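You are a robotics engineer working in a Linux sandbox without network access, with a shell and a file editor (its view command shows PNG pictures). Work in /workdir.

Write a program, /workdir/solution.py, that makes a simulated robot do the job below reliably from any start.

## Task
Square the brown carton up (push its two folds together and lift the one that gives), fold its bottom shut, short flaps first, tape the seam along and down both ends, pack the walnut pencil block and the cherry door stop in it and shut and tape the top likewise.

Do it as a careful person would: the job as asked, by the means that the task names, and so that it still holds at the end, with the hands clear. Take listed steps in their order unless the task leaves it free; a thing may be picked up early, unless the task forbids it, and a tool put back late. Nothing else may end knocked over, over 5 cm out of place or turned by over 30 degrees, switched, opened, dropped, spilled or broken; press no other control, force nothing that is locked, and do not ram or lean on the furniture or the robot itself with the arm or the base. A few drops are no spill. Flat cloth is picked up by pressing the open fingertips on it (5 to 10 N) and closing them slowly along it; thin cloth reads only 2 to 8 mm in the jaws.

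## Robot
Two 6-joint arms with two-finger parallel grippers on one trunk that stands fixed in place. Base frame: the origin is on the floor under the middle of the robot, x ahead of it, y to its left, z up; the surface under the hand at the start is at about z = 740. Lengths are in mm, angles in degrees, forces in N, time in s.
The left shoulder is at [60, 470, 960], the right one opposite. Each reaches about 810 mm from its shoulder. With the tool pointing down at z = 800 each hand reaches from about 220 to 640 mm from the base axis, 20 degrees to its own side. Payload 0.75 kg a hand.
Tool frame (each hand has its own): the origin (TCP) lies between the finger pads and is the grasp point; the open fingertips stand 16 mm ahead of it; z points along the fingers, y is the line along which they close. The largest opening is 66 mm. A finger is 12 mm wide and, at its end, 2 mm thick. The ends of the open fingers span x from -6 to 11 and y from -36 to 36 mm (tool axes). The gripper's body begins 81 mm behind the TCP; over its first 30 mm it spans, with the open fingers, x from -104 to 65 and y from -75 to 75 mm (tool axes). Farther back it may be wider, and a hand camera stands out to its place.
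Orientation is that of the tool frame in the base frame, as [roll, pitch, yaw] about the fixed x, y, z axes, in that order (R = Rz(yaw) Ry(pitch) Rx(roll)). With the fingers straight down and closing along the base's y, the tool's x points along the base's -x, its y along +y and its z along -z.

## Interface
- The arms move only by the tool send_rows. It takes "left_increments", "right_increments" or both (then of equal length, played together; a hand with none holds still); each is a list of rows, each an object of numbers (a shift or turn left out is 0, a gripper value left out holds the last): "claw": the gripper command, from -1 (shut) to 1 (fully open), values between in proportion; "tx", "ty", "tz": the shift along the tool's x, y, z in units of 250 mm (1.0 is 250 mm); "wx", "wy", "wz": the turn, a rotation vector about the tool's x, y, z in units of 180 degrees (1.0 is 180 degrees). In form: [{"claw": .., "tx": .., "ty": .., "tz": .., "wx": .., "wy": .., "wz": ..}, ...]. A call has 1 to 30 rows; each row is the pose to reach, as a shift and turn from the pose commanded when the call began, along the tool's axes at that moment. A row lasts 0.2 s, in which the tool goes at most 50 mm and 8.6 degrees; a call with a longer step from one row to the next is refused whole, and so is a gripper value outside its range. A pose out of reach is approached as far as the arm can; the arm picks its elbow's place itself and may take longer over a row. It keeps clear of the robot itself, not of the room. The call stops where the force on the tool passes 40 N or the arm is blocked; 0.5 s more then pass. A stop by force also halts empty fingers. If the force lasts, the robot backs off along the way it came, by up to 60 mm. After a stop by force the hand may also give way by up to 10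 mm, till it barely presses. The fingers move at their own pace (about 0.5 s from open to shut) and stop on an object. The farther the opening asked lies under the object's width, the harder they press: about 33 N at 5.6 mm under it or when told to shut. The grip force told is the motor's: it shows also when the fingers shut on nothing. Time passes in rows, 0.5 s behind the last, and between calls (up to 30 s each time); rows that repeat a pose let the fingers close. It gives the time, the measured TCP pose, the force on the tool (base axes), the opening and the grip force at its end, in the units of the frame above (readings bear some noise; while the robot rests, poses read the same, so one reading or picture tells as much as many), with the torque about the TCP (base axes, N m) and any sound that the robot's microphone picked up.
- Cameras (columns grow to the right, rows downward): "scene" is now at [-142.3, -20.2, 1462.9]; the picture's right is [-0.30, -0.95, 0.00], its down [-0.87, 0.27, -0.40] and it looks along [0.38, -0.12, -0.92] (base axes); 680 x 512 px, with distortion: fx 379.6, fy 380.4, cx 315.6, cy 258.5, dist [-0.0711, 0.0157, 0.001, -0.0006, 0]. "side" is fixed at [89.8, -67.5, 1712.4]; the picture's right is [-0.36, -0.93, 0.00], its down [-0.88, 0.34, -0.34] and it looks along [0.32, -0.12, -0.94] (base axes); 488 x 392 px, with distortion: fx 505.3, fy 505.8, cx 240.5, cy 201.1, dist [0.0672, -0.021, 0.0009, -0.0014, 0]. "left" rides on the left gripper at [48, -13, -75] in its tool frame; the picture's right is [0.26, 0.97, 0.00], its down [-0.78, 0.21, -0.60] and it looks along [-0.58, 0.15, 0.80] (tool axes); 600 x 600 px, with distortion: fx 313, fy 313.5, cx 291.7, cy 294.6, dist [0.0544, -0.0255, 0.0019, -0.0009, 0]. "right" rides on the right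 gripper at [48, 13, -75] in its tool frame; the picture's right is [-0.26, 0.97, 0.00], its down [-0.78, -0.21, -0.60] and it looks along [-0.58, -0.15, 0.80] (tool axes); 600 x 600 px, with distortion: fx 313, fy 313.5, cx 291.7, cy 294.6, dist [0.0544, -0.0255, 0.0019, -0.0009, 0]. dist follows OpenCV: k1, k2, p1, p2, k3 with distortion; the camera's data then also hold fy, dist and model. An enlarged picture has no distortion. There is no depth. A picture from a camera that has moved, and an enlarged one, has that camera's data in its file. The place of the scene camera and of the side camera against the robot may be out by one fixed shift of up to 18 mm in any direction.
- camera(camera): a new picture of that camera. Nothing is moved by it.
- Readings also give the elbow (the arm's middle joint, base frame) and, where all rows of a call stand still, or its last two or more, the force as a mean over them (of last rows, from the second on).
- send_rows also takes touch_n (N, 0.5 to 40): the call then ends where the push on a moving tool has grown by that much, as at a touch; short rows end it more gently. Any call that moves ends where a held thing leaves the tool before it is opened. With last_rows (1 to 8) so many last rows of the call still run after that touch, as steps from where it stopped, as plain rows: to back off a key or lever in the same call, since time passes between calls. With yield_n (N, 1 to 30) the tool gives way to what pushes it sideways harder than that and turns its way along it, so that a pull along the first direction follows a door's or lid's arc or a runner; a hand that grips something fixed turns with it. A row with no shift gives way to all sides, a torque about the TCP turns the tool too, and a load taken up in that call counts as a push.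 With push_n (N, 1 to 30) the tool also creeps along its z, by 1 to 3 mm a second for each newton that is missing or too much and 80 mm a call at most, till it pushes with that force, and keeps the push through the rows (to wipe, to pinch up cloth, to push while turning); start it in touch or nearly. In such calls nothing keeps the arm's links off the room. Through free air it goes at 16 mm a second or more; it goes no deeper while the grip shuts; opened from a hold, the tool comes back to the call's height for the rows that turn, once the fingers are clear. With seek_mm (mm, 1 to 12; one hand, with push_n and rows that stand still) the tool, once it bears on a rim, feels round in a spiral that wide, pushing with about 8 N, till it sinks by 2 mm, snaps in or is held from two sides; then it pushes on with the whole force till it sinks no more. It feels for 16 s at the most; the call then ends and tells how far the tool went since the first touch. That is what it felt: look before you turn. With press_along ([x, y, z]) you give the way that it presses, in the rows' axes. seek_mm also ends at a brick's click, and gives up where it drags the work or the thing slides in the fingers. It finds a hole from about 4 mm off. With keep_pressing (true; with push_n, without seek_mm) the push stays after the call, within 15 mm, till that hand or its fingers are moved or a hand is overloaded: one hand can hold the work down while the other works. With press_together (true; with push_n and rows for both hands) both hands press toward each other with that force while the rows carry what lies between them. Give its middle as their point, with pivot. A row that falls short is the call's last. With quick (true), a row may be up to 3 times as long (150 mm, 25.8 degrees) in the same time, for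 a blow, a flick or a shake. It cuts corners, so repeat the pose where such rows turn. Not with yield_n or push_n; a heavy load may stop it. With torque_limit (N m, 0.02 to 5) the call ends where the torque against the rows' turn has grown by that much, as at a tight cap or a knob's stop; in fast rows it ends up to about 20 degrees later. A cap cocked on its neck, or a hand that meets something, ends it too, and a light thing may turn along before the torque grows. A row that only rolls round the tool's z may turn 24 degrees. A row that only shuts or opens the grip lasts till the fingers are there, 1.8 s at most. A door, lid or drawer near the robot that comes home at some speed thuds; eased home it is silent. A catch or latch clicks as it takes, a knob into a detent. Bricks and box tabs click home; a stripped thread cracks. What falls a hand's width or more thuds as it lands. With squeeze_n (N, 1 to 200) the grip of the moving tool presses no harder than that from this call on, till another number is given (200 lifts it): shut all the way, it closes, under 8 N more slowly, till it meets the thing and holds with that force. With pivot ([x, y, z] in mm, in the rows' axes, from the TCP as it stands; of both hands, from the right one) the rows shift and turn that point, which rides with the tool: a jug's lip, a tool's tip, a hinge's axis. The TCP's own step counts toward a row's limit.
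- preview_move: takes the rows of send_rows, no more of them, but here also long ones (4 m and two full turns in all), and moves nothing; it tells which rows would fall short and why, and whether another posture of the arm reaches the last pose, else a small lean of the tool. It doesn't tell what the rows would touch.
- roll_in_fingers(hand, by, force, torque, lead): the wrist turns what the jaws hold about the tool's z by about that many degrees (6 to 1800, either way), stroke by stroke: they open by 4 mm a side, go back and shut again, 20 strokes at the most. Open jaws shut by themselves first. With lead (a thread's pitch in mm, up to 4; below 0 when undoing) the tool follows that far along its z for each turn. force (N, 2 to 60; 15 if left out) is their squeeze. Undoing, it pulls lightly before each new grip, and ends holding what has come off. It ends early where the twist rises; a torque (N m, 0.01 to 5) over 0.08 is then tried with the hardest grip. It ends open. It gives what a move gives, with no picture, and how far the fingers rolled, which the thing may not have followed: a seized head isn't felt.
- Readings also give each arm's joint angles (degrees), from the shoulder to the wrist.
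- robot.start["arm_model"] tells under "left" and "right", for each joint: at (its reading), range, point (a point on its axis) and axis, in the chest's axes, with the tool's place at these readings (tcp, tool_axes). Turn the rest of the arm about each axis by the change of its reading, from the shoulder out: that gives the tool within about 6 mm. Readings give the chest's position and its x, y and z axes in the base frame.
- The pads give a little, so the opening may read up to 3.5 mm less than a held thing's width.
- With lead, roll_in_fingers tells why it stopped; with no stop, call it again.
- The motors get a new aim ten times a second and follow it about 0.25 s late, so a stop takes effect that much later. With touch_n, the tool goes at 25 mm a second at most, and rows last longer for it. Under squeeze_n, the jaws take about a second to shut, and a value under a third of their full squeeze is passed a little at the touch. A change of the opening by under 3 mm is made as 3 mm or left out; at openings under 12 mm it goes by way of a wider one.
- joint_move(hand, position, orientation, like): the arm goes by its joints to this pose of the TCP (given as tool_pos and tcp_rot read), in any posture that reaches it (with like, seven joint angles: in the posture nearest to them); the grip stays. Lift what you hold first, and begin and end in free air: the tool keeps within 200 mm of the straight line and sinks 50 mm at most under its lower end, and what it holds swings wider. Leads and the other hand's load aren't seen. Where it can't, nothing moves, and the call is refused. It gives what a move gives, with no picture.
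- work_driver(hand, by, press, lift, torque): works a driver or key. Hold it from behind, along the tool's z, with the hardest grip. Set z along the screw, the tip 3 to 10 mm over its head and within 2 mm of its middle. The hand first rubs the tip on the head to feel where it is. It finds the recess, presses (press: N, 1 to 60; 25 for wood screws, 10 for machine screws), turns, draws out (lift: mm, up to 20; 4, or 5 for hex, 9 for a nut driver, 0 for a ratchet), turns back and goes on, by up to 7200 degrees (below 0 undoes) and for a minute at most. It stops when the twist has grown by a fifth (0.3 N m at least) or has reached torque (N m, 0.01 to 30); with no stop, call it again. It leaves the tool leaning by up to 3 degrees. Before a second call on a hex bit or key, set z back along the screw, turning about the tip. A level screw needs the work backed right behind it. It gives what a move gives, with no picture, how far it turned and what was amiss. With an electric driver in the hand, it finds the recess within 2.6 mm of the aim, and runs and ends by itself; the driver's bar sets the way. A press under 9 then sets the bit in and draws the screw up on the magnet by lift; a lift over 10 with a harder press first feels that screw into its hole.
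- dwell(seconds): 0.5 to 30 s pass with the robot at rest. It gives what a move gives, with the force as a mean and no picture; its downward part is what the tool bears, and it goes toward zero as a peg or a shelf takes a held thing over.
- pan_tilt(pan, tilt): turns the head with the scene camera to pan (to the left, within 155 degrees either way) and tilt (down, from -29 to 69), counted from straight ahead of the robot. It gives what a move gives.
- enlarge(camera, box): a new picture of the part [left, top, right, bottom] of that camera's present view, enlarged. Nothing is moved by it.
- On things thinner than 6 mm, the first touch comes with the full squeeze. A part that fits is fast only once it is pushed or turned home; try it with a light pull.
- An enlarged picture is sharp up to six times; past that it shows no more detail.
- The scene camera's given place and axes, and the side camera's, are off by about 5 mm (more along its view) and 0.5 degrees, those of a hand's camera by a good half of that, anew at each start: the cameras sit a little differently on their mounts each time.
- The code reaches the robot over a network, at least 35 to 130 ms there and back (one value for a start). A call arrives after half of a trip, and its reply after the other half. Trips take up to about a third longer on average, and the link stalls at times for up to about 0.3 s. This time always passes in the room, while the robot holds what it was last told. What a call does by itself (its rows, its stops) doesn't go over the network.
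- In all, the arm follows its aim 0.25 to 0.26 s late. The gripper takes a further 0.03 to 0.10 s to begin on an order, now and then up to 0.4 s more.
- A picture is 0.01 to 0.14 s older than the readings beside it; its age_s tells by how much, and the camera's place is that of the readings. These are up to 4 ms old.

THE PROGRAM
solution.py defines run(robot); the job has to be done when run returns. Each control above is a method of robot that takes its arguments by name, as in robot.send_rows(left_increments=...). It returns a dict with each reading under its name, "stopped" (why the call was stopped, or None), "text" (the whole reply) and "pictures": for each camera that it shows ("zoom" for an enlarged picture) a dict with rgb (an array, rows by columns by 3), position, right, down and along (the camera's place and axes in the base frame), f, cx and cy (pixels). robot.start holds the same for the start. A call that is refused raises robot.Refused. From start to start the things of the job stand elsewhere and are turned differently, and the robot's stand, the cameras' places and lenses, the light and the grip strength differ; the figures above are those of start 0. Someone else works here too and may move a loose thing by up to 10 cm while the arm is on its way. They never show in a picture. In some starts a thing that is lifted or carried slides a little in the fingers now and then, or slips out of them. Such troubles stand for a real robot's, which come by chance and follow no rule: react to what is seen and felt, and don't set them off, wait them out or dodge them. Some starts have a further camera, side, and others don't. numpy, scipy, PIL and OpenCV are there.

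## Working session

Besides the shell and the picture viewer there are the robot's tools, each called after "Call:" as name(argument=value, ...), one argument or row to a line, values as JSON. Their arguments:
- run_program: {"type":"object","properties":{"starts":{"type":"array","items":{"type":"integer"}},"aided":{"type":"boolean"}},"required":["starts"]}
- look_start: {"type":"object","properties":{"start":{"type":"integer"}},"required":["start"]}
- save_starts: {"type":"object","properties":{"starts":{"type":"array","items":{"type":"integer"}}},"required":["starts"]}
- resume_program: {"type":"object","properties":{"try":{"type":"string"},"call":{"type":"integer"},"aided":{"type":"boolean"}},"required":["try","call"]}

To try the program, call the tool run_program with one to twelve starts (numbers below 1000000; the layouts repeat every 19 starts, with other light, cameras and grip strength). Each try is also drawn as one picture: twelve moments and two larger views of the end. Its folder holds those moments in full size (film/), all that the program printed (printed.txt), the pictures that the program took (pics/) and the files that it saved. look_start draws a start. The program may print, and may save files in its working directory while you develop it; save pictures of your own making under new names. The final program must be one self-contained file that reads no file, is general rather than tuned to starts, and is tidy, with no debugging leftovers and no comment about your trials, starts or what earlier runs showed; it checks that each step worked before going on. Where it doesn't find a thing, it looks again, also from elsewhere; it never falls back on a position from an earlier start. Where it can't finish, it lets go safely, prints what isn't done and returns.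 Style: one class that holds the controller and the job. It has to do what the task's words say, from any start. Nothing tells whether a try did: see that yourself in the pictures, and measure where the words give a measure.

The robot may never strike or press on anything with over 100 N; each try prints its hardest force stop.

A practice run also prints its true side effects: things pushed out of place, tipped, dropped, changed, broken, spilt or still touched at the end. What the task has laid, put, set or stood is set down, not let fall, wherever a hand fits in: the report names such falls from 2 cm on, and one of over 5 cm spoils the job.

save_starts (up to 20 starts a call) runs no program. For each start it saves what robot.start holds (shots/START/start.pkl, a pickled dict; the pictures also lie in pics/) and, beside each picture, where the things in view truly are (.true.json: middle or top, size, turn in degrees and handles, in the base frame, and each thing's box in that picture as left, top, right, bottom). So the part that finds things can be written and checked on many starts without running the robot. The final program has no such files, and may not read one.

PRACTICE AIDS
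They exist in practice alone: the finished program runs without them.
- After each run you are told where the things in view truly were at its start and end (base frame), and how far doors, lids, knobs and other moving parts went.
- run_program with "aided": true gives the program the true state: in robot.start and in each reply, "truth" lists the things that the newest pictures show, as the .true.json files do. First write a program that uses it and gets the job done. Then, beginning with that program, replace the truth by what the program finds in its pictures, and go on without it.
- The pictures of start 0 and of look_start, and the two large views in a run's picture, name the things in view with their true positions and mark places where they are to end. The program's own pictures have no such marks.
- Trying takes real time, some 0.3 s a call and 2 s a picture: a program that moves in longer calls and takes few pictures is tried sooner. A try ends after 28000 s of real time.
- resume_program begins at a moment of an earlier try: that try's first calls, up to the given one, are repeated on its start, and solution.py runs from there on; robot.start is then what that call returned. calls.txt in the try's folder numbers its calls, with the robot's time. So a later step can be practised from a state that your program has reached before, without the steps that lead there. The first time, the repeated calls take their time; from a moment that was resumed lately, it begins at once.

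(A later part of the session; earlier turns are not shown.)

```bash
cd /workdir; cat src/p1.py; cat src/p3.py
```

```text
"""Set up a flat carton, tape its bottom, pack two wooden things, then shut and tape its top.

Lengths are in mm and angles in degrees. A pose is a pair (position, rotation matrix) in the base frame.
The arms' readings are off by some degrees, so the arms and cameras are first calibrated on the flat
carton. From then on every step is planned from shape models that are fitted to the pictures.
"""
import contextlib
import functools
import itertools
import math
import re

import cv2
import numpy as np
from scipy.linalg import block_diag
from scipy.ndimage import gaussian_filter1d, maximum_filter1d
from scipy.spatial import ConvexHull
from scipy.spatial.transform import Rotation

# ---------------------------------------------------------------- geometry

AHEAD, LEFT, UP = np.eye(3)
LEVEL = np.array([1., 1., 0.])
TABLE = 740.


def sin(angle):
    return math.sin(math.radians(angle))


def cos(angle):
    return math.cos(math.radians(angle))


def wrap(angle, period=360):
    return (angle + period / 2) % period - period / 2


def norm(v):
    return np.linalg.norm(v, axis=-1)


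def unit(v):
    return np.asarray(v, float) / norm(v)


def ramp(value, zero, one):
    return np.clip((value - zero) / (one - zero), 0, 1)


def spin(vector):
    """The rotation matrix of a rotation vector."""
    return cv2.Rodrigues(np.radians(np.asarray(vector, float)))[0]


def turn_of(R):
    """The rotation vector of a rotation matrix."""
    return np.degrees(Rotation.from_matrix(R).as_rotvec())


def heading(v):
    return math.degrees(math.atan2(v[1], v[0]))


def toward(bearing):
    return np.array([cos(bearing), sin(bearing), 0.])


def frame(z, x):
    """The axes with this z, and with x as near to the given one as can be."""
    z = unit(z)
    x = unit(x - z * (x @ z))
    return np.column_stack([x, np.cross(z, x), z])


def pointing(bearing, dip, roll=0):
    """Tool axes with the fingers toward a bearing and below the level; at roll 0 the jaws are level."""
    ahead = toward(bearing)
    return frame(cos(dip) * ahead - sin(dip) * UP, -sin(dip) * ahead - cos(dip) * UP) @ spin(roll * UP)


def compose(a, b):
    return a[0] + a[1] @ b[0], a[1] @ b[1]


def invert(pose):
    return -pose[1].T @ pose[0], pose[1].T


def shifted(pose, offset):
    return pose[0] + offset, pose[1]


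def swung(pose, centre, turn):
    """The pose after a turn (a rotation vector) about a point."""
    R = spin(turn)
    return centre + R @ (pose[0] - centre), R @ pose[1]


def between(a, b, t):
    return a[0] + t * (b[0] - a[0]), a[1] @ spin(t * turn_of(a[1].T @ b[1]))


def block(x, y, z):
    """An axis-parallel box from its spans, as (middle, axes, half sizes)."""
    spans = np.array([x, y, z], float)
    return spans.mean(1), np.eye(3), np.abs(spans[:, 1] - spans[:, 0]) / 2


def placed(pose, boxes):
    return [compose(pose, box) + (box[2],) for box in boxes]


def skin(boxes, step=18):
    """Points on the faces of boxes."""
    points = []
    for middle, R, half in boxes:
        grid = np.stack(np.meshgrid(*[np.linspace(-1, 1, int(2 * h / step) + 2) for h in half]), -1).reshape(-1, 3)
        points.append(middle + (grid[np.abs(grid).max(1) == 1] * half) @ R.T)
    return np.vstack(points)


def distance(clouds, boxes, limit=60.):
    """For each cloud of points, its distance to the nearest box, up to a limit; below zero if it is in one."""
    clouds = np.asarray(clouds)
    least, low, high = np.full(len(clouds), limit), clouds.min(1), clouds.max(1)
    for middle, R, half in boxes:
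        extent = np.abs(R) @ half + limit
        near = ((low < middle + extent) & (high > middle - extent)).all(1)
        if near.any():
            out = np.abs((clouds[near] - middle) @ R) - half
            least[near] = np.minimum(least[near], (norm(np.maximum(out, 0)) + np.minimum(out.max(-1), 0)).min(1))
    return least


# ---------------------------------------------------------------- the robot's build

HANDS = ('left', 'right')
SHOULDER = {'left': np.array([60., 470., 960.]), 'right': np.array([60., -470., 960.])}
JOINT_SIGNS = {'left': np.array([-1., 1, 1, -1, 1, -1]), 'right': np.ones(6)}
JOINT_RANGE = np.array([[-175., -104, 24, -175, 4, -175], [175., 70, 178, 175, 126, 175]])
JOINT_STIFFNESS = np.array([95., 400, 200, 40, 90, 25])  # N m per radian
JOINT_LAG = np.array([[.13, 1.45, .35, .25, .2, .15], [-.13, -.35, -.45, -.25, -.2, -.25]])  # falling, rising
UPPER_ARM, FOREARM, WRIST = np.array([60., 0., 300.]), 300., 200.
FLANGE = np.array([[0., 0, 1], [0, 1, 0], [-1, 0, 0]])
FULL_OPENING = 66.
PADS = np.array([2.5, 0., 10.])  # what is held swings about this point
BASE_PLATE = block((-300, 185), (-800, 800), (780, 833))
ARM_FEET = [block((-20, 135), (y - 75, y + 75), (833, 1000)) for y in (470, -470)]
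TABLE_TOP = block((150, 1200), (-1200, 1200), (TABLE - 200, TABLE))
# What the readings may be off by: for each arm its joints, its base, and its camera's place and axes; then the head's
ERROR_SIZES = np.array(([1, 1, 1, 3, 3, 3] + [6] * 3 + [3] * 3 + [.4] * 3) * 2 + [11] * 3 + [.5] * 3)
ERRORS_OF = {'left': slice(0, 15), 'right': slice(15, 30), 'scene': slice(30, 36)}


def forward(hand, joints):
    """The tool's pose, and a point on each joint's axis with the axis."""
    q = joints * JOINT_SIGNS[hand]
    waist = spin(q[0] * UP)
    elbow = SHOULDER[hand] + waist @ spin(q[1] * LEFT) @ UPPER_ARM
    forearm = waist @ spin((q[1] + q[2] - 90) * LEFT)
    wrist = elbow + FOREARM * forearm[:, 0]
    rolled = forearm @ spin(q[3] * AHEAD)
    palm = rolled @ spin(q[4] * LEFT) @ spin(q[5] * AHEAD)
    points = np.array([SHOULDER[hand], SHOULDER[hand], elbow, wrist, wrist, wrist])
    axes = np.array([UP, waist[:, 1], waist[:, 1], forearm[:, 0], rolled[:, 1], palm[:, 0]])
    return (wrist + WRIST * palm[:, 0], palm @ FLANGE), points, axes * JOINT_SIGNS[hand][:, None]


def inverse(hand, pose):
    """The joint angles for a tool pose, elbow up and wrist bent forward; None if it is too far."""
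    x, y, z = pose[0] - WRIST * pose[1][:, 2] - SHOULDER[hand]
    out, upper = math.hypot(x, y), norm(UPPER_ARM)
    span = math.hypot(out, z)
    if not 80 < span < upper + FOREARM - .5:
        return None
    lean = math.atan2(out, z) - math.acos((upper ** 2 + span ** 2 - FOREARM ** 2) / (2 * upper * span))
    shoulder = lean - math.atan2(UPPER_ARM[0], UPPER_ARM[2])
    elbow = (math.atan2(out - upper * math.sin(lean), z - upper * math.cos(lean)) - shoulder + 1) % math.tau - 1
    arm = np.degrees([math.atan2(y, x), shoulder, elbow])
    M = (spin(arm[0] * UP) @ spin((arm[1] + arm[2] - 90) * LEFT)).T @ pose[1] @ FLANGE.T
    wrist = np.degrees([math.atan2(M[1, 0], -M[2, 0]), math.acos(np.clip(M[0, 0], -1, 1)), math.atan2(M[0, 1], M[0, 2])])
    return np.r_[arm, wrist] * JOINT_SIGNS[hand]


def leeway(joints):
    """How far the joints are from the ends of their ranges; below zero beyond them."""
    return -99. if joints is None else min((joints - JOINT_RANGE[0]).min(), (JOINT_RANGE[1] - joints).min())


def hand_boxes(hand, opening):
    """The gripper in tool axes: fingers, slide, the two cameras and the wrist."""
    side = 1 if hand == 'right' else -1
    fingers = [block((-6 - 20 * f, 11 + 14 * f * f), (s * opening / 2, s * (opening / 2 + 2 + 20 * f)),
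                     (16 - 65 * f, 16 - 65 * f + 22)) for f in (1 / 3, 2 / 3, 1) for s in (1, -1)]
    links = block((-20, 20), (-opening / 2 - 30, opening / 2 + 30), (-76, -49))
    return fingers + [links, block((-20, 20), (-77, 77), (-100, -76)), block((-120, -65), (-25, 25), (-137, -93)),
                      block((40, 65), (side, 25 * side), (-98, -75)), block((-60, 30), (-25, 25), (-150, -100)),
                      block((-35, 30), (-28, 28), (-225, -150))]


@functools.lru_cache(None)
def hand_skin(hand, opening):
    return skin(hand_boxes(hand, opening))


def limb_boxes(points, axes):
    """The upper arm and the forearm."""
    return [((a + b) / 2, frame(b - a, axes[1]), np.array([30, 30, norm(b - a) / 2 + 15]))
            for a, b in ((points[1], points[2]), (points[2], points[3]))]


def tip_at(point, R, across=2.5, sideways=0.):
    """The tool pose that has the fingertips at a point; across picks a place on their width, -6 to 11."""
    return point - R @ [across, sideways, 16], R


def touching(point, normal, R):
    """The tool pose that has the fingertips' foremost edge at a point of a face."""
    return tip_at(point, R, -6 if R[:, 0] @ normal > 0 else 11)

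# ---------------------------------------------------------------- the controller and the job

PARKED = {'left': tip_at(np.array([330., 330., 1000.]), pointing(-40, 70)),
          'right': tip_at(np.array([330., -600., 1000.]), pointing(0, 85))}
CLEARANCE = 22.
# Where to search for each thing: the middle and usual yaw, how far from it, and the turns to try
SEARCH = {'leaflet': ((700, -150, -90), (200, 300), range(-36, 37, 6)),
          'carton': ((400, -180, -90), (240, 400), range(-72, 73, 6)),
          'tape gun': ((440, -400, 0), (260, 480), range(-80, 81, 8)),
          'pencil block': ((440, 20, 0), (200, 420), range(0, 180, 12)),
          'door stop': ((440, 20, 0), (200, 420), range(0, 360, 12))}
LEAST_MATCH = {'leaflet': .4, 'carton': .5, 'tape gun': .42, 'pencil block': .6, 'door stop': .55}
# Bearing, dip and roll of the hands for the calibration; they span the postures of the job
CALIBRATION_VIEWS = {'left': [(-70, 55, 0), (-80, 58, -85), (-105, 38, 0), (-70, 55, 70),
                              (-50, 75, 0), (-95, 30, -50), (-115, 55, 20), (-85, 42, 30)],
                     'right': [(0, 88, 0), (75, 55, 0), (90, 35, -80), (30, 50, 70),
                               (115, 55, 0), (50, 40, 0), (90, 70, -90), (65, 45, -90)]}
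# Along each loose thing: where it balances; along each item: the ends by which it is lowered into the carton
BALANCE = {'pencil block': 0., 'door stop': -30., 'tape gun': 20.}
ITEMS = {'pencil block': (-39., 39.), 'door stop': (-44.,)}
TAIL = 58.  # how far the tape goes down an end wall, as on the leaflet
ATTEMPTS = 8


class CartonPacker:
    """Moves the two arms, keeps track of the things, and does the job step by step."""

    def __init__(self, robot):
        self.robot, self.reading, self.sounds = robot, robot.start, ''
        self.errors, self.errors_cov = np.zeros(len(ERROR_SIZES)), np.diag(ERROR_SIZES ** 2)
        self.calibrated, self.things, self.overview, self.taken_at = set(), {}, None, {}
        self.table_edge, self.gun_home, self.gun_out, self.gun_holds = None, None, False, []
        self.squared, self.lifted, self.packed = False, set(), set()
        self.taped = {}  # by short flap: whether the tape that was laid toward that end was seen to hold
        self.opening = {hand: float(robot.start[hand + '_gripper_width']) for hand in HANDS}
        self.held = dict.fromkeys(HANDS)  # a thing's name and its pose in tool axes
        self.sent, self.goal, self.lean, self.trim, self.push = {}, {}, {}, {}, {}
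        self.start_afresh()

    # ------------------------------------------------------------ readings

    def call(self, control, **arguments):
        reply = getattr(self.robot, control)(**arguments)
        if 'left_tool_pos' in reply:
            self.reading = reply
        self.sounds += ' '.join(line for line in reply.get('text', '').splitlines() if line.startswith('heard'))
        for hand in HANDS:
            if self.held[hand]:
                name, pose = self.held[hand]
                self.things[name] = dict(self.things[name], pose=compose(self.pose(hand), pose))
        return reply

    def joints(self, hand):
        return np.delete(np.array(self.reading[hand + '_joint angles'], float), 2)

    def width(self, hand):
        return self.reading[hand + '_gripper_width']

    def read_pose(self, hand):
        R = Rotation.from_euler('xyz', self.reading[hand + '_tcp_rot'], degrees=True).as_matrix()
        return np.array(self.reading[hand + '_tool_pos'], float), R

    def arm(self, hand, joints, errors=None):
        """Where the tool and the joints truly are at these joint readings."""
        error = (self.errors if errors is None else errors)[ERRORS_OF[hand]]
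        pose, points, axes = forward(hand, joints + error[:6])
        return shifted(pose, error[6:9]), points + error[6:9], axes

    def pose(self, hand):
        return self.arm(hand, self.joints(hand))[0]

    def joints_for(self, hand, pose):
        """The joint readings at which the tool truly has this pose; None if it is too far."""
        error = self.errors[ERRORS_OF[hand]]
        joints = inverse(hand, shifted(pose, -error[6:9]))
        return None if joints is None else joints - error[:6]

    def start_afresh(self):
        """Take the present poses as the commanded ones, as the robot does at the start and after a stop."""
        for hand in HANDS:
            self.sent[hand], self.goal[hand] = self.read_pose(hand), self.joints(hand)
            self.lean[hand], self.trim[hand], self.push[hand] = np.zeros(6), np.zeros(6), np.zeros(3)

    def aim(self, hand):
        return self.arm(hand, self.goal[hand])[0]

    def holds(self, hand):
        return self.held[hand] and self.held[hand][0]

    def tip(self, hand, pose):
        """What a hand touches things with at this pose: its fingertips, or the tape gun's roller."""
        offset = compose(self.held[hand][1], (ROLLER, np.eye(3)))[0] if self.holds(hand) == 'tape gun' else 16 * UP
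        return pose[0] + pose[1] @ offset

    def overshoot(self, hand):
        return self.tip(hand, self.pose(hand)) - self.tip(hand, self.aim(hand))

    # ------------------------------------------------------------ moving

    def commands(self, hand, track, push):
        """The poses to command so that the soft, rubbing joints follow a track while the tool's push goes over
        to the given one."""
        poses, before = [], self.push[hand]
        for k, joints in enumerate(track):
            self.lean[hand] = np.clip(self.lean[hand] + (joints - self.goal[hand]) / .15, -1, 1)
            self.goal[hand], self.push[hand] = joints, before + (push - before) * (k + 1) / len(track)
            pose, points, axes = self.arm(hand, joints)
            falling, rising = JOINT_LAG.copy()
            falling[1] *= ((points[2] + 1.5 * points[3] - 2.5 * points[0]) @ np.cross(axes[1], UP)) / 1000
            lag = falling + (rising - falling) * (self.lean[hand] + 1) / 2
            torques = np.cross(axes, self.tip(hand, pose) - points) @ self.push[hand] / 1000
            order = joints - lag + self.trim[hand] + np.degrees(torques / JOINT_STIFFNESS)
            poses.append(forward(hand, np.clip(order, JOINT_RANGE[0] - [0, 0, 6, 0, 0, 0], JOINT_RANGE[1]))[0])
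        return poses

    def follow(self, tracks, push=None, opening=None):
        """Play joint tracks of one or both hands. push and opening are given by hand; both last beyond the call."""
        count, push = max(map(len, tracks.values())), dict(self.push, **push or {})
        self.opening.update(opening or {})
        self.play({hand: self.commands(hand, track + track[-1:] * (count - len(track)), push[hand]) for hand, track in tracks.items()})

    def play(self, orders):
        """Command lists of poses, by hand, in rows that are short enough."""
        rows = [{hand: self.sent[hand] for hand in orders}]
        for poses in zip(*orders.values()):
            legs = {hand: (rows[-1][hand], pose) for hand, pose in zip(orders, poses)}
            parts = max(self.steps(*leg, 45, 8) for leg in legs.values())
            rows += [{hand: between(*leg, (k + 1) / parts) for hand, leg in legs.items()} for k in range(parts)]
        del rows[0]
        while rows:
            reply = self.call('send_rows', **{hand + '_increments': self.increments(hand, [row[hand] for row in rows[:30]])
                                              for hand in orders})
            stopped = reply['stopped']
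            short = re.search(r'(\w+) hand out of reach.*?row (\d+).*?short by ([\d.]+) mm', reply['text'])
            freed = re.search(r'row (\d+) \((\w+) hand\): the held thing left', stopped or '')
            if freed and self.opening[freed[2]]:  # open fingers were only wedged apart
                rest = {hand: [row.get(hand, self.sent[hand]) for row in rows[int(freed[1]) - 1:]] for hand in HANDS}
                self.sent = {hand: self.read_pose(hand) for hand in HANDS}
                return self.play(rest)
            played = int(short[2]) if short else min(30, len(rows))
            self.sent.update(rows[played - 1])
            del rows[:played]
            if short:  # the call has ended at that row, with the command where the arm got to
                asked = self.sent[short[1]]
                self.sent[short[1]] = shifted(asked, float(short[3]) * unit(self.read_pose(short[1])[0] - asked[0]))
            if stopped:
                self.start_afresh()
            for hand in HANDS:
                if self.held[hand] and (self.width(hand) < 12 or freed and freed[2] == hand):
                    name, self.held[hand] = self.holds(hand), None
                    position, R = self.things[name]['pose']
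                    self.things[name] = lying(name, *position[:2], heading(R[:, 1]) - 90)
                    raise RuntimeError('the %s has slipped out of the hand' % name)
            if stopped or short and float(short[3]) > 20:
                raise RuntimeError('a move was stopped: ' + (stopped or short[0]))

    def increments(self, hand, poses):
        rows, claw = [], 2 * self.opening[hand] / FULL_OPENING - 1
        for pose in poses:
            shift, R = compose(invert(self.sent[hand]), pose)
            values = np.r_[shift / 250, turn_of(R) / 180, np.clip(claw, -1, 1)].tolist()
            rows.append(dict(zip(('tx', 'ty', 'tz', 'wx', 'wy', 'wz', 'claw'), values)))
        return rows

    @staticmethod
    def steps(a, b, length, angle):
        return max(1, math.ceil(norm(b[0] - a[0]) / length), math.ceil(norm(turn_of(a[1].T @ b[1])) / angle))

    def tracks(self, ways, step):
        """Joint tracks along straight lines through each hand's poses, in step with each other; None if a hand
        can't follow its way."""
        tracks = {hand: [] for hand in ways}
        for k in range(max(map(len, ways.values())) - 1):
            legs = {hand: way[k:k + 2] for hand, way in ways.items() if k + 1 < len(way)}
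            count = max(self.steps(*leg, step, min(6, step / 2)) for leg in legs.values())
            for hand, leg in legs.items():
                tracks[hand] += [self.joints_for(hand, between(*leg, (j + 1) / count)) for j in range(count)]
        for track in tracks.values():
            if min(map(leeway, track)) < -1.5 or np.abs(np.diff(track, axis=0)).max(initial=0) > 60:
                return None
        return tracks

    def move(self, step=12, push=None, opening=None, **ways):
        """Move hands in straight lines to a pose, or through a list of poses; step is the way of a row."""
        ways = {hand: [self.aim(hand)] + (way if isinstance(way, list) else [way]) for hand, way in ways.items()}
        tracks = self.tracks(ways, step)
        if not tracks:
            raise RuntimeError('a move is out of reach')
        self.follow(tracks, push, opening)

    def nudge(self, step=12, push=None, **offsets):
        self.move(step, push, **{hand: shifted(self.aim(hand), offset) for hand, offset in offsets.items()})

    def bear(self, **pushes):
        """Change the force with which hands press, where they are."""
        self.follow({hand: [self.goal[hand]] * 3 for hand in pushes}, push=pushes)

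    def grip(self, **openings):
        self.follow({hand: [self.goal[hand]] * 3 for hand in openings}, opening=openings)

    def press(self, **pushes):
        """Press on what the hands are at, and move their aims to where it truly is; tells by how much, by hand."""
        self.bear(**pushes)
        moved = dict.fromkeys(pushes, np.zeros(3))
        for _ in range(4):
            offsets = {hand: unit(push) * (unit(push) @ self.overshoot(hand)) for hand, push in pushes.items()}
            if max(map(norm, offsets.values())) < 2:
                return moved
            self.nudge(4, **offsets)
            moved = {hand: moved[hand] + offsets[hand] for hand in pushes}
        if max(map(norm, offsets.values())) > 4:
            raise RuntimeError('a hand found nothing to press on')
        return moved

    def relax(self, step=12, opening=None, **ways):
        """Stop pressing, and then move away."""
        self.follow({hand: [self.goal[hand]] * 2 for hand in ways}, push=dict.fromkeys(ways, np.zeros(3)), opening=opening)
        self.move(step, **ways)

    def grasp(self, hand, least, most):
        self.grip(**{hand: 0.})
        if not least < self.width(hand) < most:
            raise RuntimeError('the %s hand missed its hold' % hand)

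    def settle(self, *hands):
        """In free air: take out what the joints still fall short of their goal."""
        for _ in range(3):
            off = [hand for hand in hands if self.steps(self.pose(hand), self.aim(hand), 1.5, .7) > 1]
            if not off:
                return
            for hand in off:
                short = self.goal[hand] - self.joints(hand)
                lean = np.where(np.abs(short) > .12, np.sign(short), self.lean[hand])
                self.trim[hand] = np.clip(self.trim[hand] + short * np.where(lean == self.lean[hand], 1, .3), -4, 4)
                self.lean[hand] = lean
            self.follow({hand: [self.goal[hand]] for hand in off})

    # ------------------------------------------------------------ keeping clear

    def arm_boxes(self, hand):
        pose, points, axes = self.arm(hand, self.joints(hand))
        return placed(pose, hand_boxes(hand, self.width(hand))) + limb_boxes(points, axes)

    def thing_boxes(self, *spared):
        """The room that the things take. Spare things by name, and the carton's bodies by number."""
        return [box for name, thing in self.things.items() if name not in spared
                for k, box in enumerate(boxes_of(thing)) if name != 'carton' or k not in spared]

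    def obstacles(self, hand, spared=()):
        """What a hand must keep clear of. Until the things are found, that is all the room they might take."""
        spared += (self.holds(hand),)
        boxes = [BASE_PLATE] + ARM_FEET + self.thing_boxes(*spared)
        boxes += [] if 'table' in spared else [TABLE_TOP]
        boxes += [] if 'arm' in spared else self.arm_boxes(HANDS[hand == 'left'])
        if 'leaflet' not in self.things:
            boxes += [block((150, 900), (-900, 900), (TABLE, 840)), block((660, 900), (-550, 250), (TABLE, 1010))]
        return boxes

    def clearances(self, hand, track, boxes, opening=None):
        """How near the hand, what it holds and the forearm come to the boxes at each point of a track."""
        points = hand_skin(hand, round(self.opening[hand] if opening is None else opening))
        if self.held[hand]:
            name, pose = self.held[hand]
            points = np.vstack([points, skin(boxes_of(dict(self.things[name], pose=pose)))])
        arms = [self.arm(hand, joints) for joints in track]
        forearms = [np.linspace(arm[1][2], arm[1][3], 12) for arm in arms]
        return np.minimum(distance([points @ R.T + p for (p, R), _, _ in arms], boxes), distance(forearms, boxes, 100.) - 36)

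    def ease(self, hand, way, spared=(), opening=None):
        """How well a hand can play a list of poses: 1 with room to spare in joints and space, 0 or less if not at all."""
        tracks = self.tracks({hand: way[:1] + way}, 35)
        if not tracks:
            return -1.
        track = np.array(tracks[hand])
        room = self.clearances(hand, track, self.obstacles(hand, spared), opening).min()
        return min(1., min(map(leeway, track)) / 10, (track[:, 4].min() - 6) / 14, (room - 2) / 16)

    def choose(self, hand, ways, spared=(), opening=None):
        """The first of the ways that a hand plays with ease, else the easiest; None if it can play none."""
        best, chosen = 0., None
        for way in ways:
            ease = self.ease(hand, way, spared, opening)
            if ease > best + .05 * bool(chosen):
                best, chosen = ease, way
            if best > .94:
                break
        return chosen

    def detours(self, hand, start, end):
        """Lists of joint readings to go by: none at first, then ever bolder ones, back from and above both ends."""
        yield []
        rng = np.random.default_rng(0)
        for boldness in np.linspace(.3, 1.5, 400):
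            vias = []
            for joints in (start, end):
                pose = self.arm(hand, joints)[0]
                offset = rng.uniform(0, 180) * UP - rng.uniform(0, 120) * pose[1][:, 2] + rng.normal(0, 50, 3) * LEVEL
                via = self.joints_for(hand, shifted(pose, boldness * offset))
                if leeway(via) > 0 and rng.random() < .8:
                    vias.append(via)
            yield vias

    def free_track(self, hand, stops, boxes, opening, step):
        """The joint track through these readings if it keeps clear, else None. Near its ends less room will do."""
        track = stops[:1]
        for a, b in zip(stops, stops[1:]):
            track += list(np.linspace(a, b, 3 + int(norm((b - a) * [10, 10, 8, 6, 6, 5]) / step))[1:])
        gone = np.r_[0, np.cumsum(norm(np.diff([self.arm(hand, joints)[0][0] for joints in track], axis=0)))]
        room = self.clearances(hand, track, boxes, opening)
        needed = np.minimum(max(room[0], 0) + .15 * gone, max(room[-1], 0) + .15 * (gone[-1] - gone)) - 3
        return track if (room >= np.minimum(needed, CLEARANCE))[1:-1].all() else None

    def travel(self, hand, pose, opening=None, exact=True):
        """Go to a pose through free air, around whatever is in the way."""
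        start, end = self.goal[hand], self.joints_for(hand, pose)
        if leeway(end) < 0:
            raise RuntimeError('the %s hand cannot reach' % hand)
        boxes, opening = self.obstacles(hand), self.opening[hand] if opening is None else opening
        for vias in self.detours(hand, start, end):
            track = self.free_track(hand, [start] + vias + [end], boxes, opening, 28)
            if track and self.free_track(hand, [start] + vias + [end], boxes, opening, 7):
                break
        else:
            raise RuntimeError('the %s hand finds no free way' % hand)
        self.trim[hand], self.push[hand] = np.zeros(6), np.zeros(3)
        closing = [start] * 2 * (opening < self.opening[hand] - 10)
        self.follow({hand: closing + track[1:-1] + [(track[-2] + 2 * end) / 3, end]}, opening={hand: opening})
        if exact:
            self.settle(hand)

    def park(self, *hands):
        for hand in hands or HANDS:
            if norm(self.aim(hand)[0] - PARKED[hand][0]) > 40:
                self.travel(hand, PARKED[hand], exact=False)
```

```bash
cd /workdir; cat src/p5.py
```

```text
    # ------------------------------------------------------------ squaring the carton

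    def survey(self):
        self.call('pan_tilt', pan=-12, tilt=52)
        self.park()
        self.view('scene')
        for name in SEARCH:
            self.find(name)
        self.find_table_edge()

    def expect(self, angles):
        self.things['carton'] = bent(self.things['carton'], angles)

    def ducked(self, pose, angle):
        """The left hand's pose with its wrist lowered about its fingertips."""
        return swung(pose, self.tip('left', pose), angle * unit(np.cross(pose[1][:, 2], UP)))

    @staticmethod
    def unbracing(brace, along):
        """The left hand's way from the lying carton's foot. Straight up, its camera would catch in the carton's mouth."""
        return [shifted(brace, up * UP - out * along - far * brace[1][:, 2]) for out, far, up in ((18, 0, 6), (26, 55, 8), (45, 70, 60))]

    def fold_way(self, hand, carton):
        """A hand's poses above, beside and at its fold of the flat carton, with its tips on the table. The left one
        must also be able to duck there, and to leave."""
        along, floor = carton['pose'][1][:, 0], carton['pose'][0] * LEVEL + TABLE * UP

        def approach(pose, out):
            return [shifted(pose, 12 * out + 35 * UP), shifted(pose, 12 * out), pose]

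        if hand == 'left':
            poses = [tip_at(floor - (LONG + 3) * along, pointing(heading(along) + skew, 52, roll))
                     for skew in (10, -10, 28, -28, 42) for roll in (-90, 90)]
            ways = (approach(pose, -along) + [low] + self.unbracing(low, along) for pose in poses for low in [self.ducked(pose, 9)])
        else:
            ways = (approach(tip_at(floor + (LONG + 2 * SHORT + 3 + 11 * sin(dip)) * along, pointing(heading(along) + 160, dip), 11), along)
                    for dip in (56, 66))
        return self.choose(hand, ways, ('carton', 'table', 'arm'), 0)

    def squaring_ease(self, flat, least=0.):
        """How much room a flat carton has for the hands and for leaning over, up to 1; 0 if no more than the least."""
        merit = distance([skin(boxes_of(bent(flat, {0: shear}))) for shear in (FLAT, 145)], self.thing_boxes('carton')).min() / 25
        for hand in HANDS:
            way = merit > least and self.fold_way(hand, flat)
            merit = min(merit, self.ease(hand, way, ('carton', 'table', 'arm'), 0)) if way else 0.
        return merit if merit > least else 0.

    def squaring_place(self, least=0., farthest=-235):
        """The best pose for the flat carton, no farther to the right than given; None if none has more than the least ease."""
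        best, chosen = least, None
        for x, y in sorted(itertools.product((370, 395, 420), range(farthest, 0, 15)), key=lambda at: math.dist(at, (395, -100))):
            flat = lying('carton', x, y, -90)
            merit = self.squaring_ease(flat, best + .1)
            if merit:
                best, chosen = merit, flat['pose']
        return chosen

    def clear_table(self):
        """Set items aside on bare table, if they keep the carton from coming within easy reach of both hands."""
        for name in SEARCH:
            self.find(name)
        view, swept = self.view('scene'), [skin(boxes_of(bent(lying('carton', 395, -130, -90), {0: shear}))) for shear in (FLAT, 145)]
        disc = np.array([far * toward(bearing) for far in (20, 45, 70, 95) for bearing in range(0, 360, 15)])

        def cost(spot):
            colours = sample(view['log'], project(view['lens'], self.camera_pose(view), (*spot, TABLE) + disc[None]))[0]
            return 2000 * colours[:, 1:].std(0).sum() + math.dist(spot, (350, 250))

        spots = sorted(itertools.product(self.table_edge + np.arange(70, 200, 25), range(200, 351, 25)), key=cost)
        for name in sorted(ITEMS, key=lambda name: distance(swept, boxes_of(self.things[name])).min()):
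            if not self.squaring_place(.5, -175):
                self.carry(self.find(name), self.free_places(self.things[name], spots, 55))
                self.find(name, shift=12., turn=8.)

    def sliding_route(self, thing, goal):
        """The poses by which a thing slides to a goal, well clear of the others."""
        middle, others = middle_of(thing), self.thing_boxes(thing['name']) + [BASE_PLATE]
        turn, shift = turn_of(goal[1] @ thing['pose'][1].T), middle_of(dict(thing, pose=goal)) - middle
        cloud = (skin(boxes_of(thing), 25) - thing['pose'][0]) @ thing['pose'][1]
        routes = [[shifted(swung(thing['pose'], middle, turned * turn), shift * [ahead, aside, 0])
                   for ahead, aside, turned in np.vstack([np.linspace((0, 0, 0), via, 5), np.linspace(via, (1, 1, 1), 5)[1:]])]
                  for via in itertools.product((.5, 0, 1), repeat=3)]
        return max(routes, key=lambda route: np.round(np.log(np.maximum(
            distance([cloud @ R.T + p for p, R in route], others, 30.), 1)).sum()))

    def drag(self, goal):
        """Slide the flat carton under the shut fingertips. They hold best when they stand steeply, so the right hand
        works alone until the left one can reach the carton like that."""
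        carton = self.things['carton']
        route, shift = self.sliding_route(carton, goal), middle_of(dict(carton, pose=goal)) - middle_of(carton)

        def way(hand, route, along, dips=(62, 50, 40)):
            tips = [(p + along * R[:, 0]) * LEVEL + (TABLE + 3 * CARD) * UP for p, R in route]
            tips = [tips[0] + 45 * UP] + tips + [tips[-1] + 45 * UP]
            return self.choose(hand, ([tip_at(tip, pointing(-np.sign(SHOULDER[hand][1]) * bearing, dip), 11) for tip in tips]
                                      for dip in dips for bearing in (70, 50, 90)), ('carton', 'table', 'arm'), 0)

        left = way('left', route, -60, (62,)) or way('left', route, -85, (62, 56)) or norm(shift) < 25 and way('left', route, -85)
        ways = {'left': left, 'right': way('right', route, 155)}
        if not all(ways.values()):
            ways = {'right': way('right', self.sliding_route(carton, shifted(carton['pose'], shift)), SHORT)}
        if not all(ways.values()):
            raise RuntimeError('the carton is out of reach')
        for hand in ways:
            self.travel(hand, ways[hand][0], 0)
        self.still_there('carton', 8)
        self.move(10, **{hand: ways[hand][1] for hand in ways})
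        felt = self.press(**dict.fromkeys(ways, -11 * UP))
        self.move(12, **{hand: [shifted(pose, felt[hand]) for pose in ways[hand][2:-1]] for hand in ways})
        for _ in range(2):  # the soft arms trail behind
            self.nudge(6, **{hand: np.clip(self.tip(hand, ways[hand][-2]) - self.tip(hand, self.pose(hand)), -15, 15) * LEVEL for hand in ways})
        self.things['carton'] = dict(carton, pose=(goal if len(ways) > 1 else shifted(carton['pose'], shift)))
        self.relax(**{hand: ways[hand][-1] for hand in ways})
        self.park()

    def bring_near(self):
        """Bring the flat carton to where both hands reach its folds."""
        self.clear_table()
        goal = self.squaring_place(.5, -175) or self.squaring_place()
        if not goal:
            raise RuntimeError('there is no room to square the carton')
        best = self.squaring_ease(dict(lying('carton', 0, 0, 0), pose=goal))
        for attempt in range(6):
            carton = self.find('carton', shift=12., turn=6.)
            if self.steps(carton['pose'], goal, 15, 5) <= 1 + (attempt > 1) and self.squaring_ease(carton, best * (.55 - .09 * attempt)):
                return
            if attempt and not self.calibrated.issuperset(HANDS):
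                self.calibrate(4)
            self.drag(goal)
        raise RuntimeError('the carton does not slide into place')

    def pop_open(self):
        """Push the flat carton's folds together and lift the one that gives."""
        if self.find('carton', folds=12.)['bends'][0] > 12:
            return
        if not self.squaring_ease(self.things['carton'], .1):
            self.bring_near()
        along, ways = self.things['carton']['pose'][1][:, 0], {hand: self.fold_way(hand, self.things['carton']) for hand in HANDS}
        for hand in HANDS:
            self.travel(hand, ways[hand][0], 0)
        self.still_there('carton', 4)
        self.move(8, **{hand: ways[hand][1] for hand in HANDS})
        self.press(left=-7 * UP, right=-7 * UP)
        floor = {hand: self.tip(hand, self.pose(hand))[2] for hand in HANDS}

        def skimming(hand, height, share):
            place, R = between(*ways[hand][1:3], share)
            return place * LEVEL + (self.aim(hand)[0][2] + .8 * (floor[hand] + height - self.tip(hand, self.pose(hand))[2])) * UP, R

        for heights in ((1.5, 1.5), (1.5, 3.5), (3.5, .5)):
            self.relax(4, **{hand: shifted(self.aim(hand), 4 * UP) for hand in HANDS})
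            for share in (0, .2, .4, 1):
                self.move(4, **{hand: skimming(hand, height, share) for hand, height in zip(HANDS, heights)})
            start = self.aim('right')
            for force, lift in ((12, 0), (18, 9), (24, 17), (26, 26)):
                push = force * unit(360 * along + lift * UP)
                self.move(3, {'left': push, 'right': -push}, left=self.aim('left'), right=shifted(start, lift * UP))
            flat = self.things['carton']
            self.expect({0: 13})
            if self.see('carton', folds=8.) and self.things['carton']['bends'][0] > 10:
                break
            self.things['carton'] = flat
            self.move(3, {'left': 8 * along, 'right': -8 * along}, left=self.aim('left'), right=start)
        else:
            raise RuntimeError('no fold of the carton gives')

        def lifted(shear):
            return shifted(start, 2 * SHORT * ((cos(shear) - 1) * along + sin(shear) * UP) - 3 * UP)

        for shear, force in ((25, 15), (38, 9), (52, 5), (66, 2)):
            self.move(8, {'left': force * along, 'right': -force * along}, left=self.aim('left'), right=lifted(shear))
        self.bear(left=0 * along)
        self.relax(8, right=[lifted(shear) for shear in (55, 45, 35, 25)] + [shifted(lifted(22), 25 * along + up * UP) for up in (0, 70)])
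        self.expect({0: 22})
        # The left fingertips may be wedged in the fold; opening frees them
        self.move(4, opening={'left': 10.}, left=shifted(self.pose('left'), 3 * UP))
        self.grip(left=10.)
        self.move(4, left=shifted(self.aim('left'), 4 * UP - 16 * along))
        self.grip(left=0.)

    def unbrace(self, along):
        """Take the left hand from the lying carton's foot; the right one's pressure must keep it there."""
        way = self.unbracing(self.aim('left'), along)
        self.see('carton', folds=5.)
        self.relax(4, left=way[0])
        self.still_there('carton', 6, folds=5.)
        self.move(15, left=way[1:])
        self.park('left')

    def lean_over(self, seconds):
        """Take the lying carton's upper right fold between the right hand's open fingers, and hold its walls
        leaning the other way for a while, so that the folds take a set."""
        carton, peak = self.things['carton'], 134.
        (origin, R), shear = carton['pose'], carton['bends'][0]
        along, braced = R[:, 0], shear < 70

        def at(angle, above=0., back=0., axes=None):
            axes = way[0][1] if axes is None else axes
            inset = 17 + min(9, (13.6 * cos(angle) - CARD) / sin(angle)) - back
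            tip = origin + (LONG + 2 * SHORT * cos(angle) - inset) * along + (2 * SHORT * sin(angle) + CARD + above) * UP
            return tip_at(tip, axes, sideways=12 * np.sign(axes[2, 1]))

        way = self.choose('right', ([at(shear, 45, 50, axes)] + [at(angle, 0, 0, axes) for angle in np.linspace(shear, peak, 5)]
                                    for skew in (170, 155, 185) for roll in (-90, 90)
                                    for axes in [pointing(heading(along) + skew, 45, roll)]), ('carton', 'arm'), 24)
        brace = braced and self.fold_way('left', carton)
        if not way or brace is None:
            raise RuntimeError('the walls are out of reach')
        if braced and self.steps(self.aim('left'), brace[1], 20, 20) > 1:
            self.travel('left', brace[0], 0)
        self.travel('right', way[0], 24)
        self.still_there('carton')
        if braced:
            self.move(6, left=brace[1])
            self.relax(4, left=shifted(brace[2], self.press(left=-5 * UP)['left'] + UP))
        self.move(10, right=at(shear, 6, 40))
        self.settle('right')
        self.move(6, right=[at(shear, 6, 12), at(shear)])
        for angle, force, duck in ((shear + 10, 10, 0), (55, 7, 4.5), (72, 6, 4.5), (95, 5, 0)) if braced else ():
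            push = force * unit(2 * (LONG + SHORT * cos(angle)) * along + 2 * SHORT * sin(angle) * UP)
            self.move(6, {'left': push * LEVEL - 4 * UP, 'right': -push},
                      left=self.ducked(self.aim('left'), duck), right=at(max(angle, shear + 10)))
        self.expect({0: 92})
        self.bear(right=-3 * along - 20 * UP)
        if braced:
            self.unbrace(along)
        self.move(6, {'right': -12 * UP}, right=[at(98), at(106)])
        self.move(8, {'right': -5 * UP}, right=[at(angle) for angle in np.linspace(106, peak, 5)[1:]])
        self.call('dwell', seconds=seconds)
        self.move(8, {'right': 0 * UP}, right=[at(angle, up, up) for angle, up in zip(np.linspace(peak, 90, 5), (0, 4, 8, 12, 20))])
        self.move(15, right=at(90, 60, 60))

    def square(self):
        """Bend the opened carton's folds until it stays square."""
        for attempt in range(7):
            shear = self.find('carton', folds=12., shift=12.)['bends'][0]
            if shear > 89 - attempt:
                self.squared = True
                return self.park()
            if shear < 12:
                raise RuntimeError('the carton has fallen flat')
            self.lean_over(float(np.clip((90 - shear) / 2, 1, 4 + attempt)))
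        raise RuntimeError('the carton does not stay square')

    # ------------------------------------------------------------ turning the carton

    def free_spot(self, wanted, radius, *spared):
        """The place on the table nearest to the wanted one that has so much room around it."""
        shifts = np.array([(x, y, 0) for x in range(-40, 41, 10) for y in range(-100, 101, 10)])
        room = distance((wanted + shifts)[:, None] + np.outer([TABLE + 15, TABLE + 35], UP), self.thing_boxes(*spared), radius)
        return wanted + shifts[np.argmin(norm(shifts * [1.5, 1, 0]) - 6 * room)]

    def standing_place(self):
        return self.free_spot(np.array([395., -150., 0.]), 160., 'carton')

    def stand_up(self):
        """Pinch the lying carton's upper near flap, lift it till it hangs, and set it down with that mouth up."""
        carton = self.find('carton', folds=2.)
        if abs(carton['pose'][1][2, 1]) > .7:
            return
        ahead = unit(carton['pose'][1][:, 1] * np.sign(carton['pose'][1][0, 1]) * LEVEL)
        left, corners = np.cross(UP, ahead), np.vstack(corners_of(carton))
        grip = max((pose[0] for pose in part_poses(carton)[4:]), key=lambda hinge: hinge @ (UP - ahead)) - 42 * ahead
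        depth, upright = ((corners - grip) @ ahead).max(), spin(-heading(ahead) * UP) @ spin(90 * left)
        end = (self.standing_place() + upright @ (grip - middle_of(carton))) * LEVEL + (TABLE + depth) * UP
        stages = [(22, 0, grip[2] - 6), (22, 0, grip[2] + 10)]
        stages += [(tilt, share, TABLE + 14 + depth * sin(tilt) + 156 * cos(tilt))
                   for tilt, share in ((22, 0), (35, .25), (50, .5), (70, .8), (90, 1))] + [(90, 1, end[2] - 2)]

        def lifting(skew):
            axes = frame(cos(skew) * ahead + sin(skew) * left, -left)
            poses = [tip_at((grip + share * (end - grip)) * LEVEL + height * UP, spin(-share * heading(ahead) * UP) @ spin(tilt * left) @ axes)
                     for tilt, share, height in stages]
            return [shifted(poses[0], 6 * UP - 65 * ahead)] + poses

        way = self.choose('right', map(lifting, (22, 12, 0, -12, 34)), ('carton',), FULL_OPENING)
        if not way:
            raise RuntimeError('the flap is out of reach')
        self.travel('right', way[0], FULL_OPENING)
        self.still_there('carton')
        self.move(12, right=way[1])
        self.move(4, opening={'right': 0.}, right=way[2])
        self.grasp('right', .8, 8)
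        self.move(14, right=way[3:-1])
        self.move(5, right=way[-1])
        self.things['carton'] = dict(carton, pose=(end + upright @ (carton['pose'][0] - grip), upright @ carton['pose'][1]))
        self.grip(right=40.)
        self.nudge(15, right=-75 * self.aim('right')[1][:, 2])
        self.park()
        if abs(self.find('carton', shift=15., turn=6., folds=4.)['pose'][1][2, 1]) < .7:
            raise RuntimeError('the carton does not stand')

    def swivel(self, bearing, place):
        """Turn and shift the shut carton on the table, stroke by stroke, between the two hands' shut fingertips."""
        for stroke in range(8):
            carton = self.find('carton', shift=12., turn=8.)
            middle, now = middle_of(carton), heading(carton['pose'][1][:, 0])
            left_over, shift = wrap(bearing - now - 60) + 60, (place - middle) * LEVEL
            if abs(left_over) < 6 and norm(shift) < max(45, 11 * stroke):
                return self.park()
            strokes = [(start, np.clip(start + 1.15 * left_over, least, most), (LONG, SHORT)[k % 2] + CARD)
                       for least, most in ((45, 152), (55, 142), (55, 130)) for k in range(4) for start in [(now + 90 * k) % 360] if 35 < start < 160]
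            for start, end, half in sorted(strokes, key=lambda s: .05 * abs(s[0] - 100) - (s[1] - s[0]) * np.sign(left_over)):
                def at(hand, dip, share, gap, height):
                    angle, side = start + share * (end - start), np.sign(SHOULDER[hand][1])
                    axes = pointing(-72 + .45 * (angle - 108) if hand == 'left' else 50 + .55 * (angle - 50), dip)
                    return tip_at(middle + share * shift + side * (half + gap) * toward(angle) + height * UP, axes, -6)

                stages = [(0, 24, 70), (0, 20, 8), *((k / 8, 0, 8) for k in range(9)), (1, 20, 8), (1, 30, 80)]
                ways = {hand: self.choose(hand, ([at(hand, dip, *stage) for stage in stages] for dip in dips), ('carton', 'arm'), 0)
                        for hand, dips in zip(HANDS, ((49, 54, 59), (42, 48)))}
                if all(ways.values()):
                    break
            else:
                raise RuntimeError('the carton cannot be turned here')
            for hand in HANDS:
                self.travel(hand, ways[hand][0], 0)
            self.still_there('carton', 8)
            self.move(12, **{hand: ways[hand][1:3] for hand in HANDS})
            self.bear(left=-7 * toward(start), right=7 * toward(start))
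            for first, push in ((3, 7 * toward((start + end) / 2)), (7, 7 * toward(end))):
                self.move(8, {'left': -push, 'right': push}, **{hand: ways[hand][first:first + 4] for hand in HANDS})
            self.things['carton'] = dict(carton, pose=shifted(swung(carton['pose'], middle, .87 * (end - start) * UP), shift))
            self.relax(15, **{hand: ways[hand][-2:] for hand in HANDS})
        raise RuntimeError('the carton does not turn')

    def roll_over(self):
        """Lift the carton between the shut fingertips, beside the tape, and lay it on its side with its mouth to the robot."""
        carton = self.find('carton', shift=12., turn=6.)
        if carton['pose'][1][2, 1] > -.7:
            return
        middle, flaps = middle_of(carton), mouth(carton)
        left, end = flaps['left']['out'], self.standing_place() + (TABLE + SHORT + CARD) * UP
        top = (middle + end) / 2 * LEVEL + (TABLE + 165) * UP
        stages = [(middle + share * (top - middle), tilt) for share, tilt in ((0, 0), (.5, 0), (.6, 8), (.8, 18), (1, 35), (1, 55))]
        stages += [(top + share * (end - top), tilt) for share, tilt in ((.2, 70), (.45, 82), (.6, 90), (1, 90))]

        def at(hand, axes, place, tilt, gap=0.):
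            out, turn = np.sign(SHOULDER[hand][1]) * left, spin(tilt * left)
            point = place + (LONG + CARD + gap) * out + 48 * turn @ flaps['near']['out']
            return touching(point, out, turn @ axes)

        def carried(place, tilt):
            return dict(carton, pose=shifted(swung(carton['pose'], middle, tilt * left), place - middle))

        # The fingertips only hold if they meet the walls nearly square
        slants = [size * (cos(dip) * flaps['far']['out'] - sin(dip) * UP) for size in (.27, .34) for dip in (45, 30, 60)]
        ways = {hand: self.choose(hand, ([at(hand, axes, middle + 30 * UP, 0, 35), at(hand, axes, middle, 0, 20)]
                                         + [at(hand, axes, *stage) for stage in stages]
                                         + [at(hand, axes, end, 90, 22), at(hand, axes, end + 50 * UP, 90, 40)]
                                         for slant in slants for roll in (0, 180, 40, -40, 140, -140)
                                         for axes in [frame(slant - np.sign(SHOULDER[hand][1]) * left, slant) @ spin(roll * UP)]),
                                  ('carton', 'arm'), 0) for hand in HANDS}
        if not all(ways.values()):
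            raise RuntimeError('the carton cannot be rolled over here')
        for hand in HANDS:
            self.travel(hand, ways[hand][0], 0)
        self.still_there('carton')
        self.move(10, **{hand: ways[hand][1:3] for hand in HANDS})
        self.bear(left=-17 * left, right=17 * left)
        self.move(8, **{hand: ways[hand][3] for hand in HANDS})
        self.things['carton'] = carried(*stages[1])
        if not self.see('carton', resting=False, lift=10., tilt=3.) or middle_of(self.things['carton'])[2] < middle[2] + 8:
            self.move(8, **{hand: ways[hand][2] for hand in HANDS})
            self.things['carton'] = carton
            raise RuntimeError('the carton does not come up')
        self.move(10, **{hand: ways[hand][4:-2] for hand in HANDS})
        self.things['carton'] = carried(end, 90)
        self.relax(10, **{hand: ways[hand][-2:] for hand in HANDS})
        self.park()
        if self.find('carton', shift=15., turn=6.)['pose'][1][2, 1] < -.7:
            raise RuntimeError('the carton did not roll over')
```

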